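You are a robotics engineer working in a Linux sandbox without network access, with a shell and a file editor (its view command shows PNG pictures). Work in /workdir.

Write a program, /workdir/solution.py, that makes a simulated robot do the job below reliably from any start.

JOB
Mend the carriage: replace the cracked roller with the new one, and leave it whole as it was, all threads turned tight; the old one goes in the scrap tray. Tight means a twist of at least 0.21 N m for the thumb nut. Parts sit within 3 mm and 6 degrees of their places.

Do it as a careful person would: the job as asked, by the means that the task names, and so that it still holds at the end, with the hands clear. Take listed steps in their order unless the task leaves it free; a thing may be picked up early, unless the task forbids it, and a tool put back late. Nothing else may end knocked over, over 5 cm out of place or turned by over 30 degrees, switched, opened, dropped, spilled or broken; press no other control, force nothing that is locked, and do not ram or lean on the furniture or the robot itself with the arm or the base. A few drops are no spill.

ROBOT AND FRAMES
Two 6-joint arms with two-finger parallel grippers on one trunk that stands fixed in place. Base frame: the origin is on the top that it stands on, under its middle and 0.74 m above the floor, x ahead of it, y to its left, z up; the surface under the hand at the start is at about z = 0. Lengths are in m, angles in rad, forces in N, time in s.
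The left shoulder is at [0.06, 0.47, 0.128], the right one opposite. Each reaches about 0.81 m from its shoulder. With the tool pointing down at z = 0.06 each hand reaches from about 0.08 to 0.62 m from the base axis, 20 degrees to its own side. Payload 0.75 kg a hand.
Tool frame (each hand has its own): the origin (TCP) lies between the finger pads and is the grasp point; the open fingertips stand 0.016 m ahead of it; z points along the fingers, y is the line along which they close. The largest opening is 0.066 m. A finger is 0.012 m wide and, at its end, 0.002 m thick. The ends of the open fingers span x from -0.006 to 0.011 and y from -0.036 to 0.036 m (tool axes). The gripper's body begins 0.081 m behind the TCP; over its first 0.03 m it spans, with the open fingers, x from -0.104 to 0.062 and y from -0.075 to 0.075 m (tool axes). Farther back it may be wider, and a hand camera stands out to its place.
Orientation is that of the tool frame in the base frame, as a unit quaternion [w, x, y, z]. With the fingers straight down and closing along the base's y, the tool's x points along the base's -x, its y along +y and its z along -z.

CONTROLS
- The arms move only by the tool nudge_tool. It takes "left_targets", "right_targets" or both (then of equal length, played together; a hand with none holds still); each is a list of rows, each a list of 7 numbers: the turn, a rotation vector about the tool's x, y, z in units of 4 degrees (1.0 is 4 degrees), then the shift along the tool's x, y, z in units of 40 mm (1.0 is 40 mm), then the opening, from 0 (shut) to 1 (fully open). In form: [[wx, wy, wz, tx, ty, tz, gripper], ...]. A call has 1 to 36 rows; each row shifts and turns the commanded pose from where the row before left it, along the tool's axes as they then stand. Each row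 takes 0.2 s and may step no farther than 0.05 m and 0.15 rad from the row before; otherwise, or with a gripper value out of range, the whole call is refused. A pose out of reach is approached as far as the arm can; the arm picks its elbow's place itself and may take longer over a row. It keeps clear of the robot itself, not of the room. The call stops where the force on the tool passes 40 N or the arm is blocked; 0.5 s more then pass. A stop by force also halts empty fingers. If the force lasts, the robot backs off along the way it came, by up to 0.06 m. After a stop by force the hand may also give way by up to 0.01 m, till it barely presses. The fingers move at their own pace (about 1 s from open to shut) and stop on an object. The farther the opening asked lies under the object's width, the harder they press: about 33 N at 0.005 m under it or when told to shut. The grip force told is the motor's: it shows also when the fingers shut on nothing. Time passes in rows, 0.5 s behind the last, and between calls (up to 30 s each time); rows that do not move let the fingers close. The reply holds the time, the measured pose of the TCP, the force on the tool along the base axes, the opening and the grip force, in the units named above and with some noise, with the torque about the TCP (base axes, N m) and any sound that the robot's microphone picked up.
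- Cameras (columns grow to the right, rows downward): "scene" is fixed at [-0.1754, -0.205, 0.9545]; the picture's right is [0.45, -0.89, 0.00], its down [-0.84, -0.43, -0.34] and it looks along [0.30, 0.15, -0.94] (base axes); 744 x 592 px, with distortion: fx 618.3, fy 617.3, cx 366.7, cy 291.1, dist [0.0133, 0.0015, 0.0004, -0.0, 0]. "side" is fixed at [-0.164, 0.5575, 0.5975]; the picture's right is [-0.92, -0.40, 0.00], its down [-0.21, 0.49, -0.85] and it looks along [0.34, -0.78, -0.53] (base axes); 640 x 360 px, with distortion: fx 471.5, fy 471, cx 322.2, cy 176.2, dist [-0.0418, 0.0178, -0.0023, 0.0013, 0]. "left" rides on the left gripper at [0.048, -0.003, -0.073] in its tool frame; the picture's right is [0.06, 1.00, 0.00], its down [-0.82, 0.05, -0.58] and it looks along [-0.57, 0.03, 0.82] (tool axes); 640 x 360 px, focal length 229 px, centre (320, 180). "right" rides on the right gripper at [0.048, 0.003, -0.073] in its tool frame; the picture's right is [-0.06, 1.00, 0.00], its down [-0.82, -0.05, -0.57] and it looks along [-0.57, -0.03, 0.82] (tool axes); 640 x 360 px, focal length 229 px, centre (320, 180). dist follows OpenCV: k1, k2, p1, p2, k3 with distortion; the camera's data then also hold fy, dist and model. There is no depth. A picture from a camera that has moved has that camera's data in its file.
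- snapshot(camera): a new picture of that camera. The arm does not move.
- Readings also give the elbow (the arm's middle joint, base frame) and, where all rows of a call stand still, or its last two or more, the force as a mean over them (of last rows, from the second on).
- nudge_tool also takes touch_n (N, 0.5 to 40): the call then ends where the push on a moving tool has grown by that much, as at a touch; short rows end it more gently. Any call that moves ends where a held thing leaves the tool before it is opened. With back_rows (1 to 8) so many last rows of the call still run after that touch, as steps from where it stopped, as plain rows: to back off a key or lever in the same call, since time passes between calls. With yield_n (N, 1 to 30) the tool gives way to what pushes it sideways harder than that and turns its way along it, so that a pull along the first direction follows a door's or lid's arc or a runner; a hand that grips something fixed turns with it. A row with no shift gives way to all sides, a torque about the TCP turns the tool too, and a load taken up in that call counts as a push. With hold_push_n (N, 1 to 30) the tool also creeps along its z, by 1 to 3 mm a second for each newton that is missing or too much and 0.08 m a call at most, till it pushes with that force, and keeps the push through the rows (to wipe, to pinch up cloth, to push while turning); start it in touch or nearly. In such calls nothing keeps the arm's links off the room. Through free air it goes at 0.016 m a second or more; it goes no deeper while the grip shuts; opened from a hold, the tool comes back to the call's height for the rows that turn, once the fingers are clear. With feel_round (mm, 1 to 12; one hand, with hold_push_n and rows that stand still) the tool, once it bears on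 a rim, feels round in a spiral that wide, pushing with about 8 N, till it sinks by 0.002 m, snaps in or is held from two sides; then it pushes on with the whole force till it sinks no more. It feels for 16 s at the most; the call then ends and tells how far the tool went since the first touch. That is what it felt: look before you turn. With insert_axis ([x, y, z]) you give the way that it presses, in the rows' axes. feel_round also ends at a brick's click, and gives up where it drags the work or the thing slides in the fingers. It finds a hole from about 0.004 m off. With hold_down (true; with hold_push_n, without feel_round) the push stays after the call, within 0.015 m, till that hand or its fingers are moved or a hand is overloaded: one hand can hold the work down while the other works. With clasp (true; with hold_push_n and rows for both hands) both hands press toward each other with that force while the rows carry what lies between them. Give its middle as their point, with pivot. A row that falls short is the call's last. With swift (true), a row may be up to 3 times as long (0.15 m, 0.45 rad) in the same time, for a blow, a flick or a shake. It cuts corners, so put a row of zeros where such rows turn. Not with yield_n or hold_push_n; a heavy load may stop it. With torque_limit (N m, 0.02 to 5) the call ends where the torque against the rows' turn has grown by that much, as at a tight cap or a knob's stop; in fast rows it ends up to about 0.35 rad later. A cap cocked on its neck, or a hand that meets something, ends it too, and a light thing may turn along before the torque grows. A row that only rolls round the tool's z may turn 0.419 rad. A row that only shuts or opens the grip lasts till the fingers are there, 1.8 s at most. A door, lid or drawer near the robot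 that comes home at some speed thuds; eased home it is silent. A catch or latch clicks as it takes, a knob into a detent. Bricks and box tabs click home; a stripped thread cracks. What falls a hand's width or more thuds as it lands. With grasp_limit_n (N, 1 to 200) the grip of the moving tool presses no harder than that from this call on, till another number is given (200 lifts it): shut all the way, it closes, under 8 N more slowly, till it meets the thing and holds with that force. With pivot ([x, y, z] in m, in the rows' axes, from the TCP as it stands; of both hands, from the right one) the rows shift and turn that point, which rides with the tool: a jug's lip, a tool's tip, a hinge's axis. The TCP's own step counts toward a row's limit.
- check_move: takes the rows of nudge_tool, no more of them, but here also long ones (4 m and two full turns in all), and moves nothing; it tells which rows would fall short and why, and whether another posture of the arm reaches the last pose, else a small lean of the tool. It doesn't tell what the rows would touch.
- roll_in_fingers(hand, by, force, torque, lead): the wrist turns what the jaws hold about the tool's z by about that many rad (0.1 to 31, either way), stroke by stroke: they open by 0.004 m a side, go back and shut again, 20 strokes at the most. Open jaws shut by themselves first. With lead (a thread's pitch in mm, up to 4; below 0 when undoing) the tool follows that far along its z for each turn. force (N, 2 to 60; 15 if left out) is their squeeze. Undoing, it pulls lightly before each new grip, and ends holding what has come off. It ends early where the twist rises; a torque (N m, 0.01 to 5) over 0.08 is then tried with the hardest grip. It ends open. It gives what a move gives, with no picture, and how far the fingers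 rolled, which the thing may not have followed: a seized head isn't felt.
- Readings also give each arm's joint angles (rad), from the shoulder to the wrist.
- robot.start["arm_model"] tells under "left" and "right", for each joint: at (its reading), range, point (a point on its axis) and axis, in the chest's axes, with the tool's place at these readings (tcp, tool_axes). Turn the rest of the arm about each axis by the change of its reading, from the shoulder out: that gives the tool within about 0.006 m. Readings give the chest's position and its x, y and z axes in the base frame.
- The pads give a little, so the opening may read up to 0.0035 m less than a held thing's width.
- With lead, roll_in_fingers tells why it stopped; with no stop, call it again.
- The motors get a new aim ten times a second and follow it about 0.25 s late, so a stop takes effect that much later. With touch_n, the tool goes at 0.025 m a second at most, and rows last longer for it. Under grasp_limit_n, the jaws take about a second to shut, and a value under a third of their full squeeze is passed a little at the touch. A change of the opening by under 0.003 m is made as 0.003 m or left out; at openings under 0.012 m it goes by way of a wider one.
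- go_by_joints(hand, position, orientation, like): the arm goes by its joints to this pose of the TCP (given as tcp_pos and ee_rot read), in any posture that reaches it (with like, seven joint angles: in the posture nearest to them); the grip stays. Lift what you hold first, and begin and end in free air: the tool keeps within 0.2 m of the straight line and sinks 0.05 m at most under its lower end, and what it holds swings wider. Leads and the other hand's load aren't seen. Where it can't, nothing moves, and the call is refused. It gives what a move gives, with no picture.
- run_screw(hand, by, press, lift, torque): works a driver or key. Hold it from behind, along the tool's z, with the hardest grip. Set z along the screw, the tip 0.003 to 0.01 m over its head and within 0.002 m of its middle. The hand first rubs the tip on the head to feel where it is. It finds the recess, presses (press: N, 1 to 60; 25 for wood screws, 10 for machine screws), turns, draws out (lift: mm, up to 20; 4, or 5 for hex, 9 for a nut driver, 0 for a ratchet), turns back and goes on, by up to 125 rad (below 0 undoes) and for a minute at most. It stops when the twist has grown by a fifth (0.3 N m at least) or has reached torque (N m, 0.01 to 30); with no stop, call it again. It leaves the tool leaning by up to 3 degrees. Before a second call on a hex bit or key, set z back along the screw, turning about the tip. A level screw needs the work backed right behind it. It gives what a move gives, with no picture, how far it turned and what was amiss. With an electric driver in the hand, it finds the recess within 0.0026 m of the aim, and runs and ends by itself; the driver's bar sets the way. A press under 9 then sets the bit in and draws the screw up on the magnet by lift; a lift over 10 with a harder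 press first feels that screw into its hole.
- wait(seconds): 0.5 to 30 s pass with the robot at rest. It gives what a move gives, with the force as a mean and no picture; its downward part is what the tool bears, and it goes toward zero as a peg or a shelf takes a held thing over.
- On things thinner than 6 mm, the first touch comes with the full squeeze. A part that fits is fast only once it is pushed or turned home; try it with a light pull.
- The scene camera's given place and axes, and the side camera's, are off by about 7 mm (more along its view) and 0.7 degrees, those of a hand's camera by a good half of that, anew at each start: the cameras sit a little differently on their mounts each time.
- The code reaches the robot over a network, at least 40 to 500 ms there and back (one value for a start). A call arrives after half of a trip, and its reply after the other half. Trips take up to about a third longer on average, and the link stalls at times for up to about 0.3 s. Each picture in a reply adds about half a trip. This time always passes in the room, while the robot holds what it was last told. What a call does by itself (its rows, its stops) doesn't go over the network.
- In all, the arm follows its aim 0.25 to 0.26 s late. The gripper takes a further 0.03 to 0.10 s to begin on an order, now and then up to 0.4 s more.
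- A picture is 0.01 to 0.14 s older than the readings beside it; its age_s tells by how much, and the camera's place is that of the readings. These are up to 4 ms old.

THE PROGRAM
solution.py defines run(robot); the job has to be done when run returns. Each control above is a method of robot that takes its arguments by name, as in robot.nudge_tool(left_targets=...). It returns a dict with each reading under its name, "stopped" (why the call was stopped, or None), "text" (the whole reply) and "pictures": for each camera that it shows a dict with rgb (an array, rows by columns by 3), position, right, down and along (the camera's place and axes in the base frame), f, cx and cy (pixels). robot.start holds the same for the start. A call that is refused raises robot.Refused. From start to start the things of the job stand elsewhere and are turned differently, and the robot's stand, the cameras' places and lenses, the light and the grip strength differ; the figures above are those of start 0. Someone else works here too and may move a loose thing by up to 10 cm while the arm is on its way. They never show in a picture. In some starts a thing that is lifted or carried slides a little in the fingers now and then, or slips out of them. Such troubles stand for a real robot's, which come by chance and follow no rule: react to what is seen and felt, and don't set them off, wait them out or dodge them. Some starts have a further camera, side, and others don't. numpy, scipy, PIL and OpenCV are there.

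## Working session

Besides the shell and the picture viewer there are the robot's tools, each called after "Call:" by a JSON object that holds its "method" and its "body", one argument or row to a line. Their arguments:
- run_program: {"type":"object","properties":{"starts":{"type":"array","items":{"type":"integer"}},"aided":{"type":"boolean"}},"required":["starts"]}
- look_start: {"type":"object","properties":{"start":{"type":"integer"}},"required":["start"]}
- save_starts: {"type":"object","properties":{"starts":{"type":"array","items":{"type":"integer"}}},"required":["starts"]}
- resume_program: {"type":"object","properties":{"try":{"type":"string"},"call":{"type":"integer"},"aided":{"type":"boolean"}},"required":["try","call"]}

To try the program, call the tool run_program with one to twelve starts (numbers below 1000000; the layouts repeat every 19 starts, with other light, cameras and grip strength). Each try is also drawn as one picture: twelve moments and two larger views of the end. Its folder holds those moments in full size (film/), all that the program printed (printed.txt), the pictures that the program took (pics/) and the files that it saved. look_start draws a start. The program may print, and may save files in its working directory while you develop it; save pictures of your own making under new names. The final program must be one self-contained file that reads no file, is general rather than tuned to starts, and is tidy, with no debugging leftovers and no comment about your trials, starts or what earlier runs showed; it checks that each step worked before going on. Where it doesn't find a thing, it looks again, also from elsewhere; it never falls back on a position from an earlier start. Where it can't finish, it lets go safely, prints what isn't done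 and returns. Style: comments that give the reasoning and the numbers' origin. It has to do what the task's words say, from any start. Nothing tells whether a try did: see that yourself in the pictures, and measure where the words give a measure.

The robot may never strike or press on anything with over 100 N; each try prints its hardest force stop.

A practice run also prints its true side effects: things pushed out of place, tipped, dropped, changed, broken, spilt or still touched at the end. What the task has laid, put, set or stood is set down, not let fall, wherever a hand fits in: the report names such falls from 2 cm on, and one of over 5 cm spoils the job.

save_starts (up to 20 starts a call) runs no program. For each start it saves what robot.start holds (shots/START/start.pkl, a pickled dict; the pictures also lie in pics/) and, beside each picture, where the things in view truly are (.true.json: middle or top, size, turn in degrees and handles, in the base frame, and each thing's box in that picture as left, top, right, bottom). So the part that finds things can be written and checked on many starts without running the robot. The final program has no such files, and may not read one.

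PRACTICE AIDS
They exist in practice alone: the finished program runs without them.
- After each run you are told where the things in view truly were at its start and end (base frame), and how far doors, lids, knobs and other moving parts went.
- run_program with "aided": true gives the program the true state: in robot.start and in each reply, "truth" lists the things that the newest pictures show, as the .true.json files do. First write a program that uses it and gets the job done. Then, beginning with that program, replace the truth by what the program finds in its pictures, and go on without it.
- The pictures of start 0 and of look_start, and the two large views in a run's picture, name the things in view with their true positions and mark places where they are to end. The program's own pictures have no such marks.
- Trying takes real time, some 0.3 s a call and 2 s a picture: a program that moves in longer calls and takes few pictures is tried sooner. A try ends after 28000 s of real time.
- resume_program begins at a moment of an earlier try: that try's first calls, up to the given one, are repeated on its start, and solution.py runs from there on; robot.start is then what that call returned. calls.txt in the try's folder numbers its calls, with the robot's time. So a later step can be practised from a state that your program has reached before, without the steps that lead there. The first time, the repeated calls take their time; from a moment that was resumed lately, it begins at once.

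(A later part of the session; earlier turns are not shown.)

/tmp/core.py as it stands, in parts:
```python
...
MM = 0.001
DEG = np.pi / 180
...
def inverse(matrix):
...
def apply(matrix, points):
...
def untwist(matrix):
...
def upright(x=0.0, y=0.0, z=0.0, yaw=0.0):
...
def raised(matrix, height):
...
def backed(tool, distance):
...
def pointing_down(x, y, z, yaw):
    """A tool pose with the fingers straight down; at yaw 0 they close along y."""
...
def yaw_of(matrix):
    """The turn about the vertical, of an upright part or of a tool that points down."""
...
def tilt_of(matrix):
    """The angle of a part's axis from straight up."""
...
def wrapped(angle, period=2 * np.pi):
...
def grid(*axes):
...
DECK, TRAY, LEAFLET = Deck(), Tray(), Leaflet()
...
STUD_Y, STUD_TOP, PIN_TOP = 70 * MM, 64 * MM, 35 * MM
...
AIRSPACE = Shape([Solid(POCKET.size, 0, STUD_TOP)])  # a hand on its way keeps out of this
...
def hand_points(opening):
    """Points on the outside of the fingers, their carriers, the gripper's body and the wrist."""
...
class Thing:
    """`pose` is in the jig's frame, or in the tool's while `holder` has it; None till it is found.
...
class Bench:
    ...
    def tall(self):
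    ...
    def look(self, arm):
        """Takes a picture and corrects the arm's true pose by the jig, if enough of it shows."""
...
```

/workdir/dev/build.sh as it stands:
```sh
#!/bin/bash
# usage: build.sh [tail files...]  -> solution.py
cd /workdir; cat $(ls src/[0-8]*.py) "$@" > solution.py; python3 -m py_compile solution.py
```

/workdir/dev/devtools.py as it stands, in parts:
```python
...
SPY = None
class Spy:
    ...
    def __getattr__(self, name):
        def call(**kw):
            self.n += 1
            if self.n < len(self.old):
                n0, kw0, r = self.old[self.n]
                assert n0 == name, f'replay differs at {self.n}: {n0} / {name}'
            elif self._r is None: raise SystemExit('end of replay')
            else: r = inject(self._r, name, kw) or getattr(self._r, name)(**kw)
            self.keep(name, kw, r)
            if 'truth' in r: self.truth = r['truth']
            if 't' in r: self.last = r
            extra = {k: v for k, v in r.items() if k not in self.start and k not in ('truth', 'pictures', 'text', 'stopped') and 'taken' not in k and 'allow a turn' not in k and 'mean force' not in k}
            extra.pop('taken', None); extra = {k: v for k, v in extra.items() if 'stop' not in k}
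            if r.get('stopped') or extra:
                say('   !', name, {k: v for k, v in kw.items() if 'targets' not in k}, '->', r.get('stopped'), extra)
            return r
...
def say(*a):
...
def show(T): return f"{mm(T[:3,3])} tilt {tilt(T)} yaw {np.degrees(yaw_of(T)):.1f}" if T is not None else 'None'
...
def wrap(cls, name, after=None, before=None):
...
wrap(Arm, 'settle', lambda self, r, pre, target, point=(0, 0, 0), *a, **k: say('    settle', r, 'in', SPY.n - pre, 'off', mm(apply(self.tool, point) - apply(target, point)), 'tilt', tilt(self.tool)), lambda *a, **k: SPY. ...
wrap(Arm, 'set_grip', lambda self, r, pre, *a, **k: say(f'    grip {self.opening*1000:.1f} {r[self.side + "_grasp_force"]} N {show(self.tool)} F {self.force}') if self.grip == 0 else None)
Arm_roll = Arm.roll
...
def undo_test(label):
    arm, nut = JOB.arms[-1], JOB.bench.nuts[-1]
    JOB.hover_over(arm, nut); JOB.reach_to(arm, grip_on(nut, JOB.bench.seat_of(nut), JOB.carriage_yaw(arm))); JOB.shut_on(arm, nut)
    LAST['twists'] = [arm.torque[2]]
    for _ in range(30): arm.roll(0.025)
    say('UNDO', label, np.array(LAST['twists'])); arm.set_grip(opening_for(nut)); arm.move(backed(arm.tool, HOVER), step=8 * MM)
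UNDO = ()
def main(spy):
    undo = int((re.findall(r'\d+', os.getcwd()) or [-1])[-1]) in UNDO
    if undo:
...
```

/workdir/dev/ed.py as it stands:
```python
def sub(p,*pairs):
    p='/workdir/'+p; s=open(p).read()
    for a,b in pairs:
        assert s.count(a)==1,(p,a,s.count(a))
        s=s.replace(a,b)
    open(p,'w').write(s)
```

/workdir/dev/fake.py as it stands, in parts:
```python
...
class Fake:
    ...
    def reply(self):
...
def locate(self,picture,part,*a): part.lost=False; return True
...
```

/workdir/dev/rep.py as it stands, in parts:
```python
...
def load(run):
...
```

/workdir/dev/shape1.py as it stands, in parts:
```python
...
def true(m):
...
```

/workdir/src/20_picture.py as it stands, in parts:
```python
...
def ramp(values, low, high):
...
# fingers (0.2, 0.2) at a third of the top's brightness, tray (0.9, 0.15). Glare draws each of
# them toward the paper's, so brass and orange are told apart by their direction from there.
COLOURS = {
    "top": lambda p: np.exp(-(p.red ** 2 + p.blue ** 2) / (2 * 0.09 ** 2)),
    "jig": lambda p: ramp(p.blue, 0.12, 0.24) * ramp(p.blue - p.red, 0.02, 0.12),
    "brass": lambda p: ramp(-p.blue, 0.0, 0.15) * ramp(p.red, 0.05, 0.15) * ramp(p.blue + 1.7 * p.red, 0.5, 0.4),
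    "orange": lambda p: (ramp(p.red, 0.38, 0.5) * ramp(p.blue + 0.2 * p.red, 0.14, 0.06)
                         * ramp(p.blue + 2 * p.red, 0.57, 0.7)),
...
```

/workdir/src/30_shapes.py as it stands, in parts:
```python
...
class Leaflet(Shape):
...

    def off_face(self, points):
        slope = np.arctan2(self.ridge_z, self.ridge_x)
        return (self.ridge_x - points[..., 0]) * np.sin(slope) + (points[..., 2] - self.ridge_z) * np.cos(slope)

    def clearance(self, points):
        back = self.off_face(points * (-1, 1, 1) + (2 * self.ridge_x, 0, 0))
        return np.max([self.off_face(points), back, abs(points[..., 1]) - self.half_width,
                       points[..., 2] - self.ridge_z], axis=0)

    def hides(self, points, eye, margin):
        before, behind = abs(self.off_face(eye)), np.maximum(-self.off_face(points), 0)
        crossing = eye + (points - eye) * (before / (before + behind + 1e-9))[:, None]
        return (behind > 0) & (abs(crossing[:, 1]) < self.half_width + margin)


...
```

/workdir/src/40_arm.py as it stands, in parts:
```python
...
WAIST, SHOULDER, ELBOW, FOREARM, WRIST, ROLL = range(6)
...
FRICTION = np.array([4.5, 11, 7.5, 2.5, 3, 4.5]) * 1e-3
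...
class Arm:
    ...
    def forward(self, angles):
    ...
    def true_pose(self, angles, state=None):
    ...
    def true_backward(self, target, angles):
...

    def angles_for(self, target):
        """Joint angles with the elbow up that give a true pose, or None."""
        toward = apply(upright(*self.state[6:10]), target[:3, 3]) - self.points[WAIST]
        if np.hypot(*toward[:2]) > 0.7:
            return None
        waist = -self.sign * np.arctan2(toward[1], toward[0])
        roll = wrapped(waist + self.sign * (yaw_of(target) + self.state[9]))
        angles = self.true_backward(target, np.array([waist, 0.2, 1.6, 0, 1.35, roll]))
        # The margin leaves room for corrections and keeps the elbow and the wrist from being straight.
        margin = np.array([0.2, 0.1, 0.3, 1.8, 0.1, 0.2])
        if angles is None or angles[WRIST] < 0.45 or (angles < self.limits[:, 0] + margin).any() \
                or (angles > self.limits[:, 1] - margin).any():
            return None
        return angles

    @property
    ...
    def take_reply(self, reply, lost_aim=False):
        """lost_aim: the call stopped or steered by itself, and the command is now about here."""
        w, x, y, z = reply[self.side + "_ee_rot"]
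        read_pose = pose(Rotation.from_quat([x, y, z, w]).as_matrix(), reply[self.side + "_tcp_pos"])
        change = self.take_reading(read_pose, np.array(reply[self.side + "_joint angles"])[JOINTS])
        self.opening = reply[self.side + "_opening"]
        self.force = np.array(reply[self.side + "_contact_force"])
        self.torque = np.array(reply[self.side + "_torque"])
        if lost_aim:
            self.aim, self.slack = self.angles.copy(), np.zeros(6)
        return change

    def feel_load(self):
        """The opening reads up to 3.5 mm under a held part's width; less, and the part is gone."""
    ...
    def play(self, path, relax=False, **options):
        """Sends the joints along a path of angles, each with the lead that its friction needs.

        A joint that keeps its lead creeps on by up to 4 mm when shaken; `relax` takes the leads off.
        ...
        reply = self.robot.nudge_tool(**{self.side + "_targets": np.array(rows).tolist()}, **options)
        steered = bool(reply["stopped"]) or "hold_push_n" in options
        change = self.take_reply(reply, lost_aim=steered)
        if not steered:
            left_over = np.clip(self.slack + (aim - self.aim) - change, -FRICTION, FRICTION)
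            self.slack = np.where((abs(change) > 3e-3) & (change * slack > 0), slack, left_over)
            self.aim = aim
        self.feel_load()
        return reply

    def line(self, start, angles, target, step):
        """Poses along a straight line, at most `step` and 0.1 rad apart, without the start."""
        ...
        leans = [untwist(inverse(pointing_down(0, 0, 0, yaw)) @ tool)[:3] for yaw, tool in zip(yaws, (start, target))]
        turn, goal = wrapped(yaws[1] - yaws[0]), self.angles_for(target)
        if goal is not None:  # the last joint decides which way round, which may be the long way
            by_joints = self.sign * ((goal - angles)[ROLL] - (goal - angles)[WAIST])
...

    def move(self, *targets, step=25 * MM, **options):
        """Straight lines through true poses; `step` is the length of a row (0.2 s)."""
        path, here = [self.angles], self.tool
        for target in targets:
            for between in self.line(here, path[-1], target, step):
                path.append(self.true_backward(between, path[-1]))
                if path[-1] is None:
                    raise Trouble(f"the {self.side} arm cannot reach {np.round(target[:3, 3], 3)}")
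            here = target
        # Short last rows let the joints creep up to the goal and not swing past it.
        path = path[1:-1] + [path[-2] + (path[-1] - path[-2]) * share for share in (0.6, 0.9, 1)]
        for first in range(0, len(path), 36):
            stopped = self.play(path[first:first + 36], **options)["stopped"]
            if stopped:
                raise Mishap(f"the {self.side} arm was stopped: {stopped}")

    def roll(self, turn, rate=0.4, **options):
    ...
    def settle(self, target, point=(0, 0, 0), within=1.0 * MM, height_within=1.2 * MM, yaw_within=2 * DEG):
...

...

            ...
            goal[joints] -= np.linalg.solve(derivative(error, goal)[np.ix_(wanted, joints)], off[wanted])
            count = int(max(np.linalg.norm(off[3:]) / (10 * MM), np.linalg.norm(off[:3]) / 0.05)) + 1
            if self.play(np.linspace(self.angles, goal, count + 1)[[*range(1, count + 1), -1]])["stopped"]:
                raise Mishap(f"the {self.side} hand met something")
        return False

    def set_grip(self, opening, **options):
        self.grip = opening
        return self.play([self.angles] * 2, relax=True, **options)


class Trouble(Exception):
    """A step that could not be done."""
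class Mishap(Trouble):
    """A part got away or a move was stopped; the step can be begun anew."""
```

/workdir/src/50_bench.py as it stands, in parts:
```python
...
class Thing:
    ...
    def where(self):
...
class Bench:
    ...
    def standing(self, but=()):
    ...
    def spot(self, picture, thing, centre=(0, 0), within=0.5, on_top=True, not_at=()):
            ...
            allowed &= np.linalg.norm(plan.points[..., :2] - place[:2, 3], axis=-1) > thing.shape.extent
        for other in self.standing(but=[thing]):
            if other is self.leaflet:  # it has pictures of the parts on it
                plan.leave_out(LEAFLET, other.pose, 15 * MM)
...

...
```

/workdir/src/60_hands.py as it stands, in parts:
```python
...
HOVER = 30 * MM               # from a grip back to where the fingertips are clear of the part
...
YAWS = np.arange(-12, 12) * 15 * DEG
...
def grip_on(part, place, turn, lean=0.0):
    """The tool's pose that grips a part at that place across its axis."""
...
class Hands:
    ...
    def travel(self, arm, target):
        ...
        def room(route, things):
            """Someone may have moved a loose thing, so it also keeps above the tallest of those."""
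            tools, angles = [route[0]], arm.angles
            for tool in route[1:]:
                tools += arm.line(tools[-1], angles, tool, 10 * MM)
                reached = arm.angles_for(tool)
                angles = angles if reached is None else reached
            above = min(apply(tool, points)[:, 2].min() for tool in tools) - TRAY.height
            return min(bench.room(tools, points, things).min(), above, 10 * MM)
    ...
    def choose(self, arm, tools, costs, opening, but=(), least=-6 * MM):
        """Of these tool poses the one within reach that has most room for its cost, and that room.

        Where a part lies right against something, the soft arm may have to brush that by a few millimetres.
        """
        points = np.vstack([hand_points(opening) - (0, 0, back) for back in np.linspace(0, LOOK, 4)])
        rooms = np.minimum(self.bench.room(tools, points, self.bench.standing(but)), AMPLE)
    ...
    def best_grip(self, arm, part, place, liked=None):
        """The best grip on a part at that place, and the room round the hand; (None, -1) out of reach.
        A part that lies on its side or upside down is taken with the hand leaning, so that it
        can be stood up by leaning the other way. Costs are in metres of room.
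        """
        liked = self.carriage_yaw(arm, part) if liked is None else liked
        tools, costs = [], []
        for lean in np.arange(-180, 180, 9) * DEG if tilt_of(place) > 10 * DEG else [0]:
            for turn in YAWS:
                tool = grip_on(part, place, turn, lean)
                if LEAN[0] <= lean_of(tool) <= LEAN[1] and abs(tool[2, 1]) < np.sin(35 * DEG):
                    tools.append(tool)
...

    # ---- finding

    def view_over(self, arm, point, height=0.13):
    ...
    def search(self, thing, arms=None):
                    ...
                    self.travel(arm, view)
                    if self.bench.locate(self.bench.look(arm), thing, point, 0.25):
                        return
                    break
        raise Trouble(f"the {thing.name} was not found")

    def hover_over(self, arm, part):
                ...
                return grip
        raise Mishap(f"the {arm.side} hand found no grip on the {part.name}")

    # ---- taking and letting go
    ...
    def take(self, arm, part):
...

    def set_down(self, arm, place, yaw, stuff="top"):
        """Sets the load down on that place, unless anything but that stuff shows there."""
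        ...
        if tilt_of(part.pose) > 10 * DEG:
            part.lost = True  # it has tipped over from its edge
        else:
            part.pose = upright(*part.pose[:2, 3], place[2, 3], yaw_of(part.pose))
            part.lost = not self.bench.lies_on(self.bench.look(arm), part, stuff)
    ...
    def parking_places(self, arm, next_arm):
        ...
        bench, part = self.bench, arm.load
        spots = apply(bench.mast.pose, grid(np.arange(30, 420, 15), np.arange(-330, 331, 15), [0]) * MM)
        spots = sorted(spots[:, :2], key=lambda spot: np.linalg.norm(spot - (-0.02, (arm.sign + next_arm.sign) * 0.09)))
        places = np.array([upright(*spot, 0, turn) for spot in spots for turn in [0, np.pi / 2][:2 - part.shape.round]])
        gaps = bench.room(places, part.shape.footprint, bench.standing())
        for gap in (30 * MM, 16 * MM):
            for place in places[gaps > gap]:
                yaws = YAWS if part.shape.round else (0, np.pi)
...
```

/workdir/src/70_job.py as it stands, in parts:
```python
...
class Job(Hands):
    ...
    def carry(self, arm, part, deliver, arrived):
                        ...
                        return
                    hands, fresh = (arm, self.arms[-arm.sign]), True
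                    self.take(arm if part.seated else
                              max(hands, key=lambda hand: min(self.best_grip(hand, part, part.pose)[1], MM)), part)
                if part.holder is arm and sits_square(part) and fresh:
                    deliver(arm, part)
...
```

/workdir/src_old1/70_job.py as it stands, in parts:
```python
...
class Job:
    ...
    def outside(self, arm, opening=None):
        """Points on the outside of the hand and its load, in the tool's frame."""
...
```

View /workdir/view/a.png

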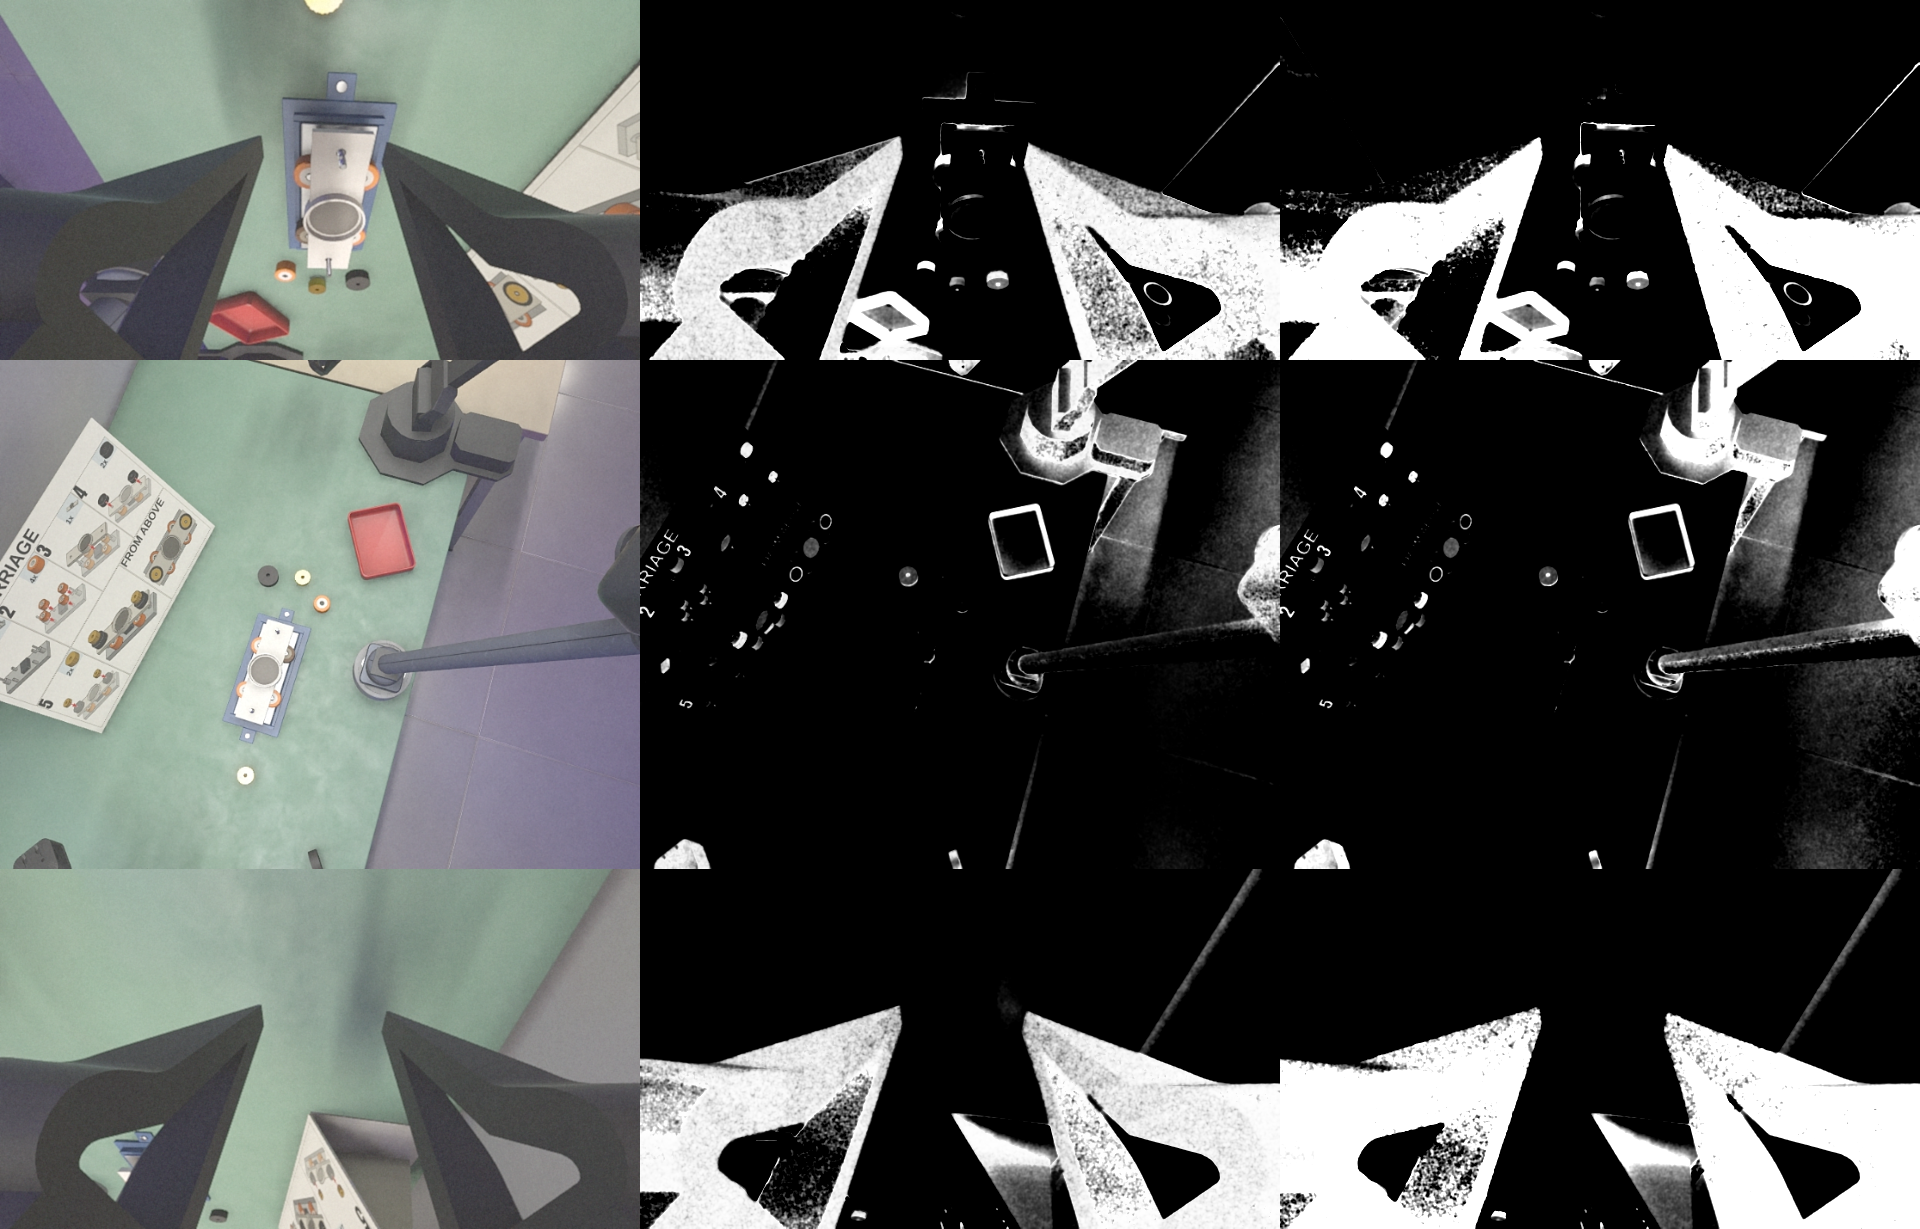

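```bash
cd /workdir && cp -r src /tmp/src_before_ctx && python3 - <<'E'
import sys; sys.path.insert(0,'dev')
from ed import sub
sub('src/20_picture.py',
('''# them toward the paper's, so brass and orange are told apart by their direction from there.
COLOURS = {
    "top": lambda p: np.exp(-(p.red ** 2 + p.blue ** 2) / (2 * 0.09 ** 2)),
''','''# them toward the paper's, so brass and orange are told apart by their direction from there.
# In deep shade the top turns bluish, up to (0.07, 0.28); "green" takes that in, too.
COLOURS = {
    "top": lambda p: np.exp(-(p.red ** 2 + p.blue ** 2) / (2 * 0.09 ** 2)),
    "green": lambda p: ramp(p.red, 0.16, 0.08),
'''))
sub('src/30_shapes.py',
('''    def off_face(self, points):
        slope = np.arctan2(self.ridge_z, self.ridge_x)
        return (self.ridge_x - points[..., 0]) * np.sin(slope) + (points[..., 2] - self.ridge_z) * np.cos(slope)

    def clearance(self, points):
        back = self.off_face(points * (-1, 1, 1) + (2 * self.ridge_x, 0, 0))
        return np.max([self.off_face(points), back, abs(points[..., 1]) - self.half_width,
                       points[..., 2] - self.ridge_z], axis=0)

    def hides(self, points, eye, margin):
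        before, behind = abs(self.off_face(eye)), np.maximum(-self.off_face(points), 0)
        crossing = eye + (points - eye) * (before / (before + behind + 1e-9))[:, None]
        return (behind > 0) & (abs(crossing[:, 1]) < self.half_width + margin)
''','''    def outside(self, points, margin=0.0):
        """How far points lie outside its two faces, its ridge and its two ends."""
        x, y, z = np.moveaxis(points - (self.ridge_x, 0, self.ridge_z), -1, 0)
        slope, end = np.arctan2(self.ridge_z, self.ridge_x), self.half_width + margin
        x, up = x * np.sin(slope), z * np.cos(slope)
        return np.stack([up - x, up + x, z, y - end, -y - end], -1)

    def clearance(self, points):
        return self.outside(points).max(-1)

    def hides(self, points, eye, margin):
        """Whether the line of sight enters all five bounds before it leaves one."""
        near, far = self.outside(points, margin), self.outside(eye, margin)
        cut = near / (near - far + 1e-12)
        return np.where(near > 0, np.where(far > 0, 1, cut), 0).max(1) < np.where(far > 0, cut, 1).min(1)
'''))
sub('src/40_arm.py',
('''    def angles_for(self, target):
        """Joint angles with the elbow up that give a true pose, or None."""
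''','''    def is_sound(self, angles, margin):
        """Whether a posture keeps off the joints' ends, a straight elbow or wrist, and the mast.

        A `margin` of 1 leaves room for corrections. The forearm meets the mast when its middle
        line comes within 37 mm of the base frame's z axis.
        """
        if angles is None:
            return False
        links, spare = self.links(angles), margin * np.array([0.2, 0.1, 0.3, 1.8, 0.1, 0.2])
        forearm = np.linspace(*(apply(links[joint], self.points[joint]) for joint in (ELBOW, WRIST)), 12)
        return ((angles > self.limits[:, 0] + spare).all() and (angles < self.limits[:, 1] - spare).all()
                and angles[WRIST] > 0.25 + 0.2 * margin and np.hypot(*forearm.T[:2]).min() > (45 + 20 * margin) * MM)

    def angles_for(self, target, margin=1.0):
        """Joint angles with the elbow up that give a true pose, or None."""
'''),
('''        # The margin leaves room for corrections and keeps the elbow and the wrist from being straight.
        margin = np.array([0.2, 0.1, 0.3, 1.8, 0.1, 0.2])
        if angles is None or angles[WRIST] < 0.45 or (angles < self.limits[:, 0] + margin).any() \\
                or (angles > self.limits[:, 1] - margin).any():
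            return None
        return angles
''','''        return angles if self.is_sound(angles, margin) else None
'''),
('''        self.force = np.array(reply[self.side + "_contact_force"])
''',''),
('''        steered = bool(reply["stopped"]) or "hold_push_n" in options
        change = self.take_reply(reply, lost_aim=steered)
        if not steered:
            left_over = np.clip(self.slack + (aim - self.aim) - change, -FRICTION, FRICTION)
            self.slack = np.where((abs(change) > 3e-3) & (change * slack > 0), slack, left_over)
            self.aim = aim
        self.feel_load()
        return reply
''','''        stopped = reply["stopped"] or next((key for key in reply if "out of reach" in key), None)
        change = self.take_reply(reply, lost_aim=bool(stopped))
        if not stopped:
            left_over = np.clip(self.slack + (aim - self.aim) - change, -FRICTION, FRICTION)
            self.slack = np.where((abs(change) > 3e-3) & (change * slack > 0), slack, left_over)
            self.aim = aim
        self.feel_load()
        if stopped:
            raise Mishap(f"the {self.side} arm was stopped: {stopped}")

    def turning(self, start, goal, step):
        """Postures from start to goal, without the start, in even steps that each fit into a row."""
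        change = untwist(inverse(self.forward(start)) @ self.forward(goal))
        if np.linalg.norm(change[3:]) < 1.1 * step and np.linalg.norm(change[:3]) < 0.105 and abs(goal - start).max() < 0.25:
            return [goal]
        middle = (start + goal) / 2
        return self.turning(start, middle, step) + self.turning(middle, goal, step)
'''),
('''        turn, goal = wrapped(yaws[1] - yaws[0]), self.angles_for(target)
''','''        turn, goal = wrapped(yaws[1] - yaws[0]), self.angles_for(target, 0.2)
'''),
('''    def move(self, *targets, step=25 * MM, **options):
        """Straight lines through true poses; `step` is the length of a row (0.2 s)."""
        path, here = [self.angles], self.tool
        for target in targets:
            for between in self.line(here, path[-1], target, step):
                path.append(self.true_backward(between, path[-1]))
                if path[-1] is None:
                    raise Trouble(f"the {self.side} arm cannot reach {np.round(target[:3, 3], 3)}")
            here = target
        # Short last rows let the joints creep up to the goal and not swing past it.
        path = path[1:-1] + [path[-2] + (path[-1] - path[-2]) * share for share in (0.6, 0.9, 1)]
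        for first in range(0, len(path), 36):
            stopped = self.play(path[first:first + 36], **options)["stopped"]
            if stopped:
                raise Mishap(f"the {self.side} arm was stopped: {stopped}")
''','''    def path_through(self, targets, step):
        """Postures from the present one along straight lines through true poses.

        Where the arm cannot follow a line, its joints turn evenly to where it can again.
        """
        path, here = [self.angles], self.tool
        for target in targets:
            for tool in self.line(here, path[-1], target, step):
                angles = self.true_backward(tool, path[-1])
                if not self.is_sound(angles, 0.2):
                    angles = self.angles_for(tool, 0.2)
                if angles is not None:
                    path += self.turning(path[-1], angles, step)
            here = target
        if angles is None:
            raise Mishap(f"the {self.side} arm cannot reach {np.round(here[:3, 3], 3)}")
        return path

    def move(self, *targets, step=25 * MM, **options):
        """Straight lines through true poses; `step` is the length of a row (0.2 s)."""
        path = self.path_through(targets, step)
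        # Short last rows let the joints creep up to the goal and not swing past it.
        path = path[1:-1] + [path[-2] + (path[-1] - path[-2]) * share for share in (0.6, 0.9, 1)]
        for first in range(0, len(path), 36):
            self.play(path[first:first + 36], **options)
'''),
('''            count = int(max(np.linalg.norm(off[3:]) / (10 * MM), np.linalg.norm(off[:3]) / 0.05)) + 1
            if self.play(np.linspace(self.angles, goal, count + 1)[[*range(1, count + 1), -1]])["stopped"]:
                raise Mishap(f"the {self.side} hand met something")
        return False

    def set_grip(self, opening, **options):
        self.grip = opening
        return self.play([self.angles] * 2, relax=True, **options)
''','''            if not self.is_sound(goal, 0.1):
                break
            self.play((self.turning(self.angles, goal, 9 * MM) + [goal])[:36])
        return False

    def set_grip(self, opening):
        self.grip = opening
        self.play([self.angles] * 2, relax=True)
'''),
('''"""lost_aim: the call stopped or steered by itself, and the command is now about here."""''','''"""lost_aim: the call was stopped, and the command is now about here."""'''))
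sub('src/50_bench.py',
('''        for other in self.standing(but=[thing]):
''','''        if thing.shape.colour == "dark":  # so are the arms, which rest farther out
            allowed &= abs(apply(inverse(self.mast.pose), plan.points)[..., 1]) < 0.38
        for other in self.standing(but=[thing]):
'''))
sub('src/60_hands.py',
('''            tools, angles = [route[0]], arm.angles
            for tool in route[1:]:
                tools += arm.line(tools[-1], angles, tool, 10 * MM)
                reached = arm.angles_for(tool)
                angles = angles if reached is None else reached
''','''            tools = [arm.true_pose(angles) for angles in arm.path_through(route + [target], 15 * MM)]
'''),
('''def set_down(self, arm, place, yaw, stuff="top")''','''def set_down(self, arm, place, yaw, stuff="green")'''))
E
sed -n '/def travel/,/def rest(/p' src/60_hands.py
```

```text
    def travel(self, arm, target):
        """Goes up only as far as the things on the way ask, across, and straight down."""
        if self.busy is not arm:
            self.rest()
        self.busy, bench = arm, self.bench
        start, points, tall = arm.tool, hand_points(max(arm.opening, arm.grip)), bench.tall()
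        if arm.load:
            points = np.vstack([points, apply(arm.load.pose, arm.load.shape.corners)])

        def room(route, things):
            """Someone may have moved a loose thing, so it also keeps above the tallest of those."""
            tools = [arm.true_pose(angles) for angles in arm.path_through(route + [target], 15 * MM)]
            above = min(apply(tool, points)[:, 2].min() for tool in tools) - TRAY.height
            return min(bench.room(tools, points, things).min(), above, 10 * MM)

        def lifted(route):
            """The arm may hang up to 6 mm lower than it is asked to."""
            low = bench.standing(but=tall) + [Thing("carriage", AIRSPACE, upright())]
            for height in np.arange(min(max(start[2, 3], target[2, 3]), 0.12), 0.18, 4 * MM):
                way = [raised(tool, max(0, height - tool[2, 3])) for tool in route]
                if room(way, low) > 9 * MM:
                    break
            return way

        route = lifted([start, target])
        if room(route, tall) < 5 * MM:
            # Near the mast or the leaflet it may have to turn at one end, or to go by the carriage.
            halfway = (0, (start[1, 3] + target[1, 3]) / 2)
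            vias = [pointing_down(*at, (start[2, 3] + target[2, 3]) / 2, yaw_of(like))
                    for at, like in ((target[:2, 3], start), (start[:2, 3], target), (halfway, start), (halfway, target))]
            routes = [route] + [lifted([start, via, target]) for via in vias if arm.angles_for(via) is not None]
            route = max(routes, key=lambda way: min(room(way, tall), 5 * MM))
        # On a long way the arm sags by up to 2 cm, which the separate last move takes out.
        for leg in (route, [target]):
            arm.move(*leg, step=12 * MM if arm.load else 25 * MM)

    def rest(self):
```

```bash
cd /workdir && python3 - <<'E'
import sys,re; sys.path.insert(0,'dev')
from ed import sub
s=open('src/60_hands.py').read()
a=s.index('        start, points, tall = arm.tool'); b=s.index('        # On a long way the arm sags')
s=s[:a]+'''        start, points = arm.tool, hand_points(max(arm.opening, arm.grip))
        if arm.load:
            points = np.vstack([points, apply(arm.load.pose, arm.load.shape.corners)])
        low = bench.standing(but=bench.tall()) + [Thing("carriage", AIRSPACE, upright())]

        def room(route, things):
            """Someone may have moved a loose thing, so it also keeps above the tallest of those."""
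            tools = np.array([arm.true_pose(angles) for angles in arm.path_through(route, 15 * MM)])
            tools = tools[np.argmax(tools[:, 2, 3] > route[0][2, 3] - MM):]
            above = min(apply(tool, points)[:, 2].min() for tool in tools) - TRAY.height
            return min(bench.room(tools, points, things).min(), above)

        def lifted(route):
            """The arm may hang up to 6 mm lower than it is asked to."""
            for height in np.arange(min(max(start[2, 3], target[2, 3]), 0.12), 0.18, 4 * MM):
                higher = [raised(tool, max(0, height - tool[2, 3])) for tool in route]
                route = [tool if arm.angles_for(up, 0.3) is None else up for tool, up in zip(route, higher)]
                if room(route, low) > 9 * MM:
                    break
            return route

        def safety(route):
            return min(room(route, low + bench.tall()), 5 * MM)

        route = lifted([start, target])
        if safety(route) < 5 * MM:
            # Near the mast or the leaflet it may have to turn at one end, or to go by the carriage.
            halfway = (0, (start[1, 3] + target[1, 3]) / 2)
            vias = [pointing_down(*at, (start[2, 3] + target[2, 3]) / 2, yaw_of(like))
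                    for at, like in ((target[:2, 3], start), (start[:2, 3], target), (halfway, start), (halfway, target))]
            route = max([route] + [lifted([start, via, target]) for via in vias if arm.angles_for(via) is not None], key=safety)
'''+s[b:]
open('src/60_hands.py','w').write(s)
sub('src/60_hands.py',
('''        tools, costs = [], []
        for lean in np.arange(-180, 180, 9) * DEG if tilt_of(place) > 10 * DEG else [0]:
            for turn in YAWS:
                tool = grip_on(part, place, turn, lean)
''','''        grip, room = self.best_of_grips(arm, part, place, liked, [0]) if tilt_of(place) < 10 * DEG else (None, -1.0)
        if room < 0:
            grip, room = self.best_of_grips(arm, part, place, liked, np.arange(-180, 180, 9) * DEG)
        return grip, room

    def best_of_grips(self, arm, part, place, liked, leans):
        tools, costs = [], []
        for lean in leans:
            for turn in YAWS:
                tool = grip_on(part, place, turn, lean)
'''),
('''        can be stood up by leaning the other way. Costs are in metres of room.
''','''        can be stood up by leaning the other way. So is one that stands too near to something tall.
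'''),
('''        """Of these tool poses the one within reach that has most room for its cost, and that room.

        Where''','''        """Of these tool poses the one within reach that has most room for its cost, and that room.

        Costs are in metres of room. Where'''),
(''' Where a part lies right against something, the soft arm may have to brush that by a few millimetres.
''',''' Where a part lies right against something, the soft arm may
        have to brush that by a few millimetres.
'''),
('''                    if self.bench.locate(self.bench.look(arm), thing, point, 0.25):
                        return
                    break
        raise Trouble(f"the {thing.name} was not found")
''','''                    if self.bench.locate(self.bench.look(arm), thing, point, 0.25) and (
                            thing.shape is TRAY or self.hand_for(arm, thing)):
                        return
                    thing.lost = True
                    break
        raise Trouble(f"the {thing.name} was not found in any place where a hand can take it")
'''),
('''    # ---- finding
''','''    def hand_for(self, arm, part):
        """The arm that takes a loose part: this one, unless only the other has room; None if neither."""
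        rooms = {hand: min(self.best_grip(hand, part, part.pose)[1], 0) for hand in (arm, self.arms[-arm.sign])}
        return max(rooms, key=rooms.get) if max(rooms.values()) > -1 else None

    # ---- finding
'''),
('''        raise Mishap(f"the {arm.side} hand found no grip on the {part.name}")
''','''        part.lost = True
        raise Mishap(f"the {arm.side} hand found no grip on the {part.name}")
'''),
('''        spots = apply(bench.mast.pose, grid(np.arange(30, 420, 15), np.arange(-330, 331, 15), [0]) * MM)
        spots = sorted(spots[:, :2], key=lambda spot: np.linalg.norm(spot - (-0.02, (arm.sign + next_arm.sign) * 0.09)))
        places = np.array([upright(*spot, 0, turn) for spot in spots for turn in [0, np.pi / 2][:2 - part.shape.round]])
        gaps = bench.room(places, part.shape.footprint, bench.standing())
        for gap in (30 * MM, 16 * MM):
''','''        places = [bench.mast.pose @ upright(x, y, 0, turn)
                  for x, y in grid(np.arange(30, 420, 15), np.arange(-330, 331, 15)) * MM
                  for turn in ([0] if part.shape.round or x < part.shape.extent else [0, np.pi / 2])]
        liked = (-0.02, (arm.sign + next_arm.sign) * 0.09)
        places = np.array(sorted(places, key=lambda place: np.linalg.norm(place[:2, 3] - liked)))
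        gaps = bench.room(places, part.shape.footprint, bench.standing())
        for gap in (30 * MM, 18 * MM, 11 * MM):
'''))
sub('src/70_job.py',
('''                    hands, fresh = (arm, self.arms[-arm.sign]), True
                    self.take(arm if part.seated else
                              max(hands, key=lambda hand: min(self.best_grip(hand, part, part.pose)[1], MM)), part)
''','''                    fresh = True
                    self.take(arm if part.seated else self.hand_for(arm, part) or arm, part)
'''),
('''            try:
                arm.move(backed(arm.tool, HOVER), step=8 * MM)
            except Mishap as mishap:
''','''            try:
                if arm.tool[2, 3] < STUD_TOP + 50 * MM:
                    arm.move(backed(arm.tool, HOVER), step=8 * MM)
            except Mishap as mishap:
'''))
sub('dev/devtools.py',
('''wrap(Arm, 'set_grip', lambda self, r, pre, *a, **k: say(f'    grip {self.opening*1000:.1f} {r[self.side + "_grasp_force"]} N {show(self.tool)} F {self.force}')''','''Arm.force = property(lambda self: np.array(SPY.last[self.side + '_contact_force']))
wrap(Arm, 'set_grip', lambda self, r, pre, *a, **k: say(f'    grip {self.opening*1000:.1f} {SPY.last[self.side + "_grasp_force"]} N {show(self.tool)} F {self.force}')'''),
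("extra = {k: v for k, v in extra.items() if 'stop' not in k}","extra = {k: v for k, v in extra.items() if 'stop' not in k}"))
E
dev/build.sh dev/devtools.py && (python3 dev/fake.py 12 7 5 9 17 0 1 2 3 > /tmp/f1.txt 2>&1 & python3 dev/fake.py 4 6 8 10 11 13 14 15 16 18 > /tmp/f2.txt 2>&1; wait; cat /tmp/f1.txt /tmp/f2.txt | sed 's/  */ /g' | cut -c1-260)
```

```text
12 DONE call 488 sim 805.9000000000337 real 22 cpu 22 right [ -49.7 -154.7 ]0.50 right [ -66. -229.4 ]1.29 left [-14. 174.8]-1.5 left [-58.2 220.5]-1.5 left [-26.9 295. ]-1.5 right [ 43. -245. 4.]0.52 [' [-2.19 0.61]', ' [-0.67 2.23]']
7 DONE call 440 sim 756.9000000000259 real 19 cpu 41 right [ -14.5 -178. ]1.57 right [ -59.5 -223. ]1.57 left [-14.5 182. ]-1.5 left [-74.5 152. ]-1.8 left [-149.5 182. ]-0.0 right [ 133. -290. 4.]0.78 [' [-0.54 2.66]', ' [-2.74 2.06]']
5 DONE call 431 sim 749.6000000000249 real 18 cpu 59 right [ -21.7 -183.1 ]1.55 right [ 37.8 -214.2 ]1.55 left [-15.4 176.8]-1.5 left [-59.6 222.6]-1.5 left [-135.1 193.9 ]-0.0 right [ 70. -386. 4.]0.26 [' [-2.07 2.73]', ' [-2.67 0.83]']
9 DONE call 407 sim 719.40000000002 real 17 cpu 76 right [ 17.4 -185.7 ]2.08 right [ -87.2 -139.7 ]0.77 left [-24.5 174.7]-1.5 left [ 20.9 219.3]-1.5 left [-99.2 205.4]-0.0 right [ 109. -371. 4.]0.26 [' [-2.12 2.68]', ' [-2.69 2.11]']
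17 DONE call 447 sim 758.2000000000262 real 17 cpu 92 right [ -47.2 -148.9 ]1.57 right [ -91.8 -194.3 ]1.05 left [-20.1 181.3]-1.5 left [ 24.5 226.7]-1.5 left [-95.3 210.7]0.00 right [ 103. -251. 4.]2.61 [' [-2.2 2.6]', ' [-0.69 2.21]']
0 DONE call 411 sim 730.4000000000219 real 16 cpu 109 right [ -18.6 -180.3 ]1.56 right [ -64. -225. 0.]1.56 left [-15.4 179.6]-1.5 left [-60. 225. 0.]-1.5 left [-135.4 180.7 ]-0.0 right [ -86. -371. 4.]2.61 [' [-2.1 2.7]', ' [-2.77 2.03]']
1 DONE call 407 sim 719.00000000002 real 17 cpu 125 right [ -26.6 -178.8 ]1.56 right [ -72. -223.4 ]1.56 left [-23.4 181.2]-1.5 left [ 22. 225.8]-1.5 left [-113.4 182. ]-0.0 right [ 103. -305. 4.]0.52 [' [-2.08 2.72]', ' [-2.79 2.01]']
2 DONE call 411 sim 724.6000000000209 real 17 cpu 142 right [ -4.5 -176.5 ]1.56 right [ -35.1 -236.2 ]1.03 left [-16.4 183.7]-1.5 left [-76.7 154.2]-1.8 left [ 59.1 243. ]-0.0 right [-125. -287. 4.]0.78 [' [-2.16 2.64]', ' [-2.7 2.1]']
3 DONE call 411 sim 727.8000000000214 real 17 cpu 159 right [ -12. -166.9 ]1.30 right [ 47.8 -197.4 ]1.82 left [-23.9 178.2]-1.5 left [ 21.4 222.8]-1.5 left [-113.9 179. ]-0.0 right [ -71. -245. 4.]1.04 [' [-2.11 2.69]', ' [-2.74 2.06]']
4 DONE call 411 sim 727.2000000000214 real 17 cpu 17 right [ -16. -171. 0.]1.83 right [ -61. -216. 0.]1.57 left [-16. 174. 0.]-1.5 left [-61. 219. 0.]-1.5 left [ 59. 234. 0.]0.00 right [ 70. -263. 4.]0.26 [' [-2.12 2.68]', ' [-2.79 2.01]']
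6 DONE call 407 sim 717.4000000000198 real 17 cpu 34 right [ -37.5 -188.5 ]1.57 right [ -7.5 -248.5 ]1.57 left [-22.5 186.5]-1.5 left [ 22.5 231.5]-1.5 left [-97.5 216.5]0.00 right [-146. -113. 4.]0.52 [' [-2.01 2.79]', ' [-2.71 2.09]']
8 DONE call 407 sim 720.2000000000202 real 19 cpu 52 right [ -26.1 -180.3 ]1.56 right [ 33.7 -210.8 ]1.56 left [-22.9 179.7]-1.5 left [ 22.5 224.3]-1.5 left [-112.9 180.5 ]-0.0 right [ 13. -329. 4.]0.26 [' [-2.15 2.65]', ' [-2.72 2.08]']
10 DONE call 411 sim 727.8000000000214 real 17 cpu 69 right [ -26.5 -174.8 ]1.56 right [ 18.1 -220.2 ]1.56 left [-23.4 185.2]-1.5 left [ 22. 229.8]-1.5 left [-113.4 186. ]-0.0 right [ 106. -374. 4.]2.35 [' [-2.08 2.72]', ' [-2.79 2.01]']
11 DONE call 415 sim 735.600000000023 real 17 cpu 86 right [ -26. -175.8 ]1.56 right [ 18.6 -221.2 ]1.56 left [-22.9 184.2]-1.5 left [ 22.5 228.8]-1.5 left [-97.6 214.9]-0.0 right [ -92. -305. 4.]2.35 [' [-2.12 2.68]', ' [-2.68 2.12]']
13 DONE call 411 sim 725.8000000000212 real 17 cpu 102 right [ -51. -148. 0.]1.57 right [ -81. -208. 0.]1.04 left [-21. 182. 0.]-1.5 left [ 24. 227. 0.]-1.5 left [-111. 182. 0.]0.00 right [ 37. -239. 4.]1.57 [' [-2.09 2.71]', ' [-2.78 2.02]']
14 DONE call 411 sim 730.800000000022 real 17 cpu 119 right [ 49.5 -173. ]2.09 right [ 34.5 -248. ]2.09 left [-25.5 187. ]-1.5 left [ 19.5 232. ]-1.5 left [-100.5 202. ]0.00 right [ -59. -206. 4.]2.61 [' [-2.07 2.73]', ' [-2.7 2.1]']
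15 DONE call 412 sim 735.5000000000229 real 18 cpu 137 right [ -17.5 -174.4 ]1.82 right [ 27.1 -219.7 ]1.56 left [-14.4 185.6]-1.5 left [-74.6 156.2]-1.0 left [-13.7 260.6]1.56 right [-128. -227. 4.]2.87 [' [-2.03 2.77]', ' [-2.69 2.11]']
16 DONE call 411 sim 733.0000000000224 real 17 cpu 153 right [ -55.9 -239.5 ]1.57 right [ -25.4 -299.2 ]1.57 left [-14.6 180.9]-1.5 left [-60. 225.5]-1.5 left [ 60. 226.5]0.00 right [ 61. -233. 4.]-2.8 [' [-2.13 2.67]', ' [-2.78 2.02]']
18 DONE call 411 sim 735.8000000000229 real 17 cpu 170 right [ -19.1 -184.3 ]1.56 right [ -78.8 -153.8 ]-0.7 left [-16. 175.6]-1.5 left [-60.6 221. ]-1.5 left [-136. 176.7 ]-0.0 right [ 25. -317. 4.]2.87 [' [-2.13 2.67]', ' [-2.74 2.06]']
```

```bash
cd /workdir && grep -n "PUT_BACK" /tmp/fake/12.txt | head -3; awk '/PUT_BACK.*new roller/{p=1} /PUT_BACK.*deck/{p=0} p' /tmp/fake/12.txt | sed 's/  */ /g' | cut -c1-170 | head -30; grep "spot\|leaflet" /tmp/fake/12.txt | head -4; grep -n "stroke" /tmp/fake/12.txt; python3 -c "
import json
for t in json.load(open('/workdir/shots/12/pics/000_scene.true.json')): print(t)" | cut -c1-200
```

```text
157:[267 448s] PUT_BACK right new roller
171:[287 481s] PUT_BACK left deck
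182:[308 517s] PUT_BACK left left buffer
[267 448s] PUT_BACK right new roller
[267 448s] best grip right [-93. -93. 19.] tilt [-0. -0.] yaw -45.0 4.8
[267 448s] best grip left [-91.5 -93.9 18.9] tilt [ 7.8 -4.5] yaw -30.0 8.3
[267 448s] TAKE right new roller
[267 448s] best grip right [-93. -93. 19.] tilt [-0. -0.] yaw -45.0 4.8
[270 455s] best grip right [-93. -93. 19.] tilt [-0. -0.] yaw -45.0 4.8
[271 456s] settle True in 0 off [ 0.1 0. -0. ] tilt [-0. -0.]
[272 458s] settle True in 0 off [0.1 0.3 0.4] tilt [-0. -0.1]
[273 459s] grip 29.0 0 N [-92.9 -92.7 19.4] tilt [-0. -0.1] yaw -45.0 F [0 0 0]
[275 461s] THREAD_ON right 0.018
[280 474s] settle True in 1 off [ 0.1 -0.1 -0. ] tilt [0.1 0.6]
[281 474s] settle True in 0 off [ 0.1 -0.1 -0. ] tilt [0.1 0.6]
[282 476s] move [-23.9 -40.1 48.5] tilt [0.1 0.7] yaw 90.0 off [-0. -0.1 0. ] F [0 0 0]
[284 478s] move [-23.9 -40.2 36.1] tilt [0.1 0.7] yaw 90.0 off [-0. -0.1 0.2] F [0 0 0]
[3 8s]     spot scrap tray [  43. -245.    0.] tilt [0. 0.] yaw 10.0 1.20 
[3 8s]     spot new roller [-93. -93.   0.] tilt [0. 0.] yaw -0.0 1.23 
[3 8s] leaflet False [104. 116.   0.] tilt [0. 0.] yaw -0.0 mast [-137.1   -3.1    0. ] tilt [0. 0.] yaw -1.0
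10:[23 49s]   stroke [-2.19  0.61]
80:[134 226s]   stroke [-0.67  2.23]
217:[373 613s]   stroke [-2.19  0.61]
265:[445 733s]   stroke [-0.67  2.23]
time_s
things
```

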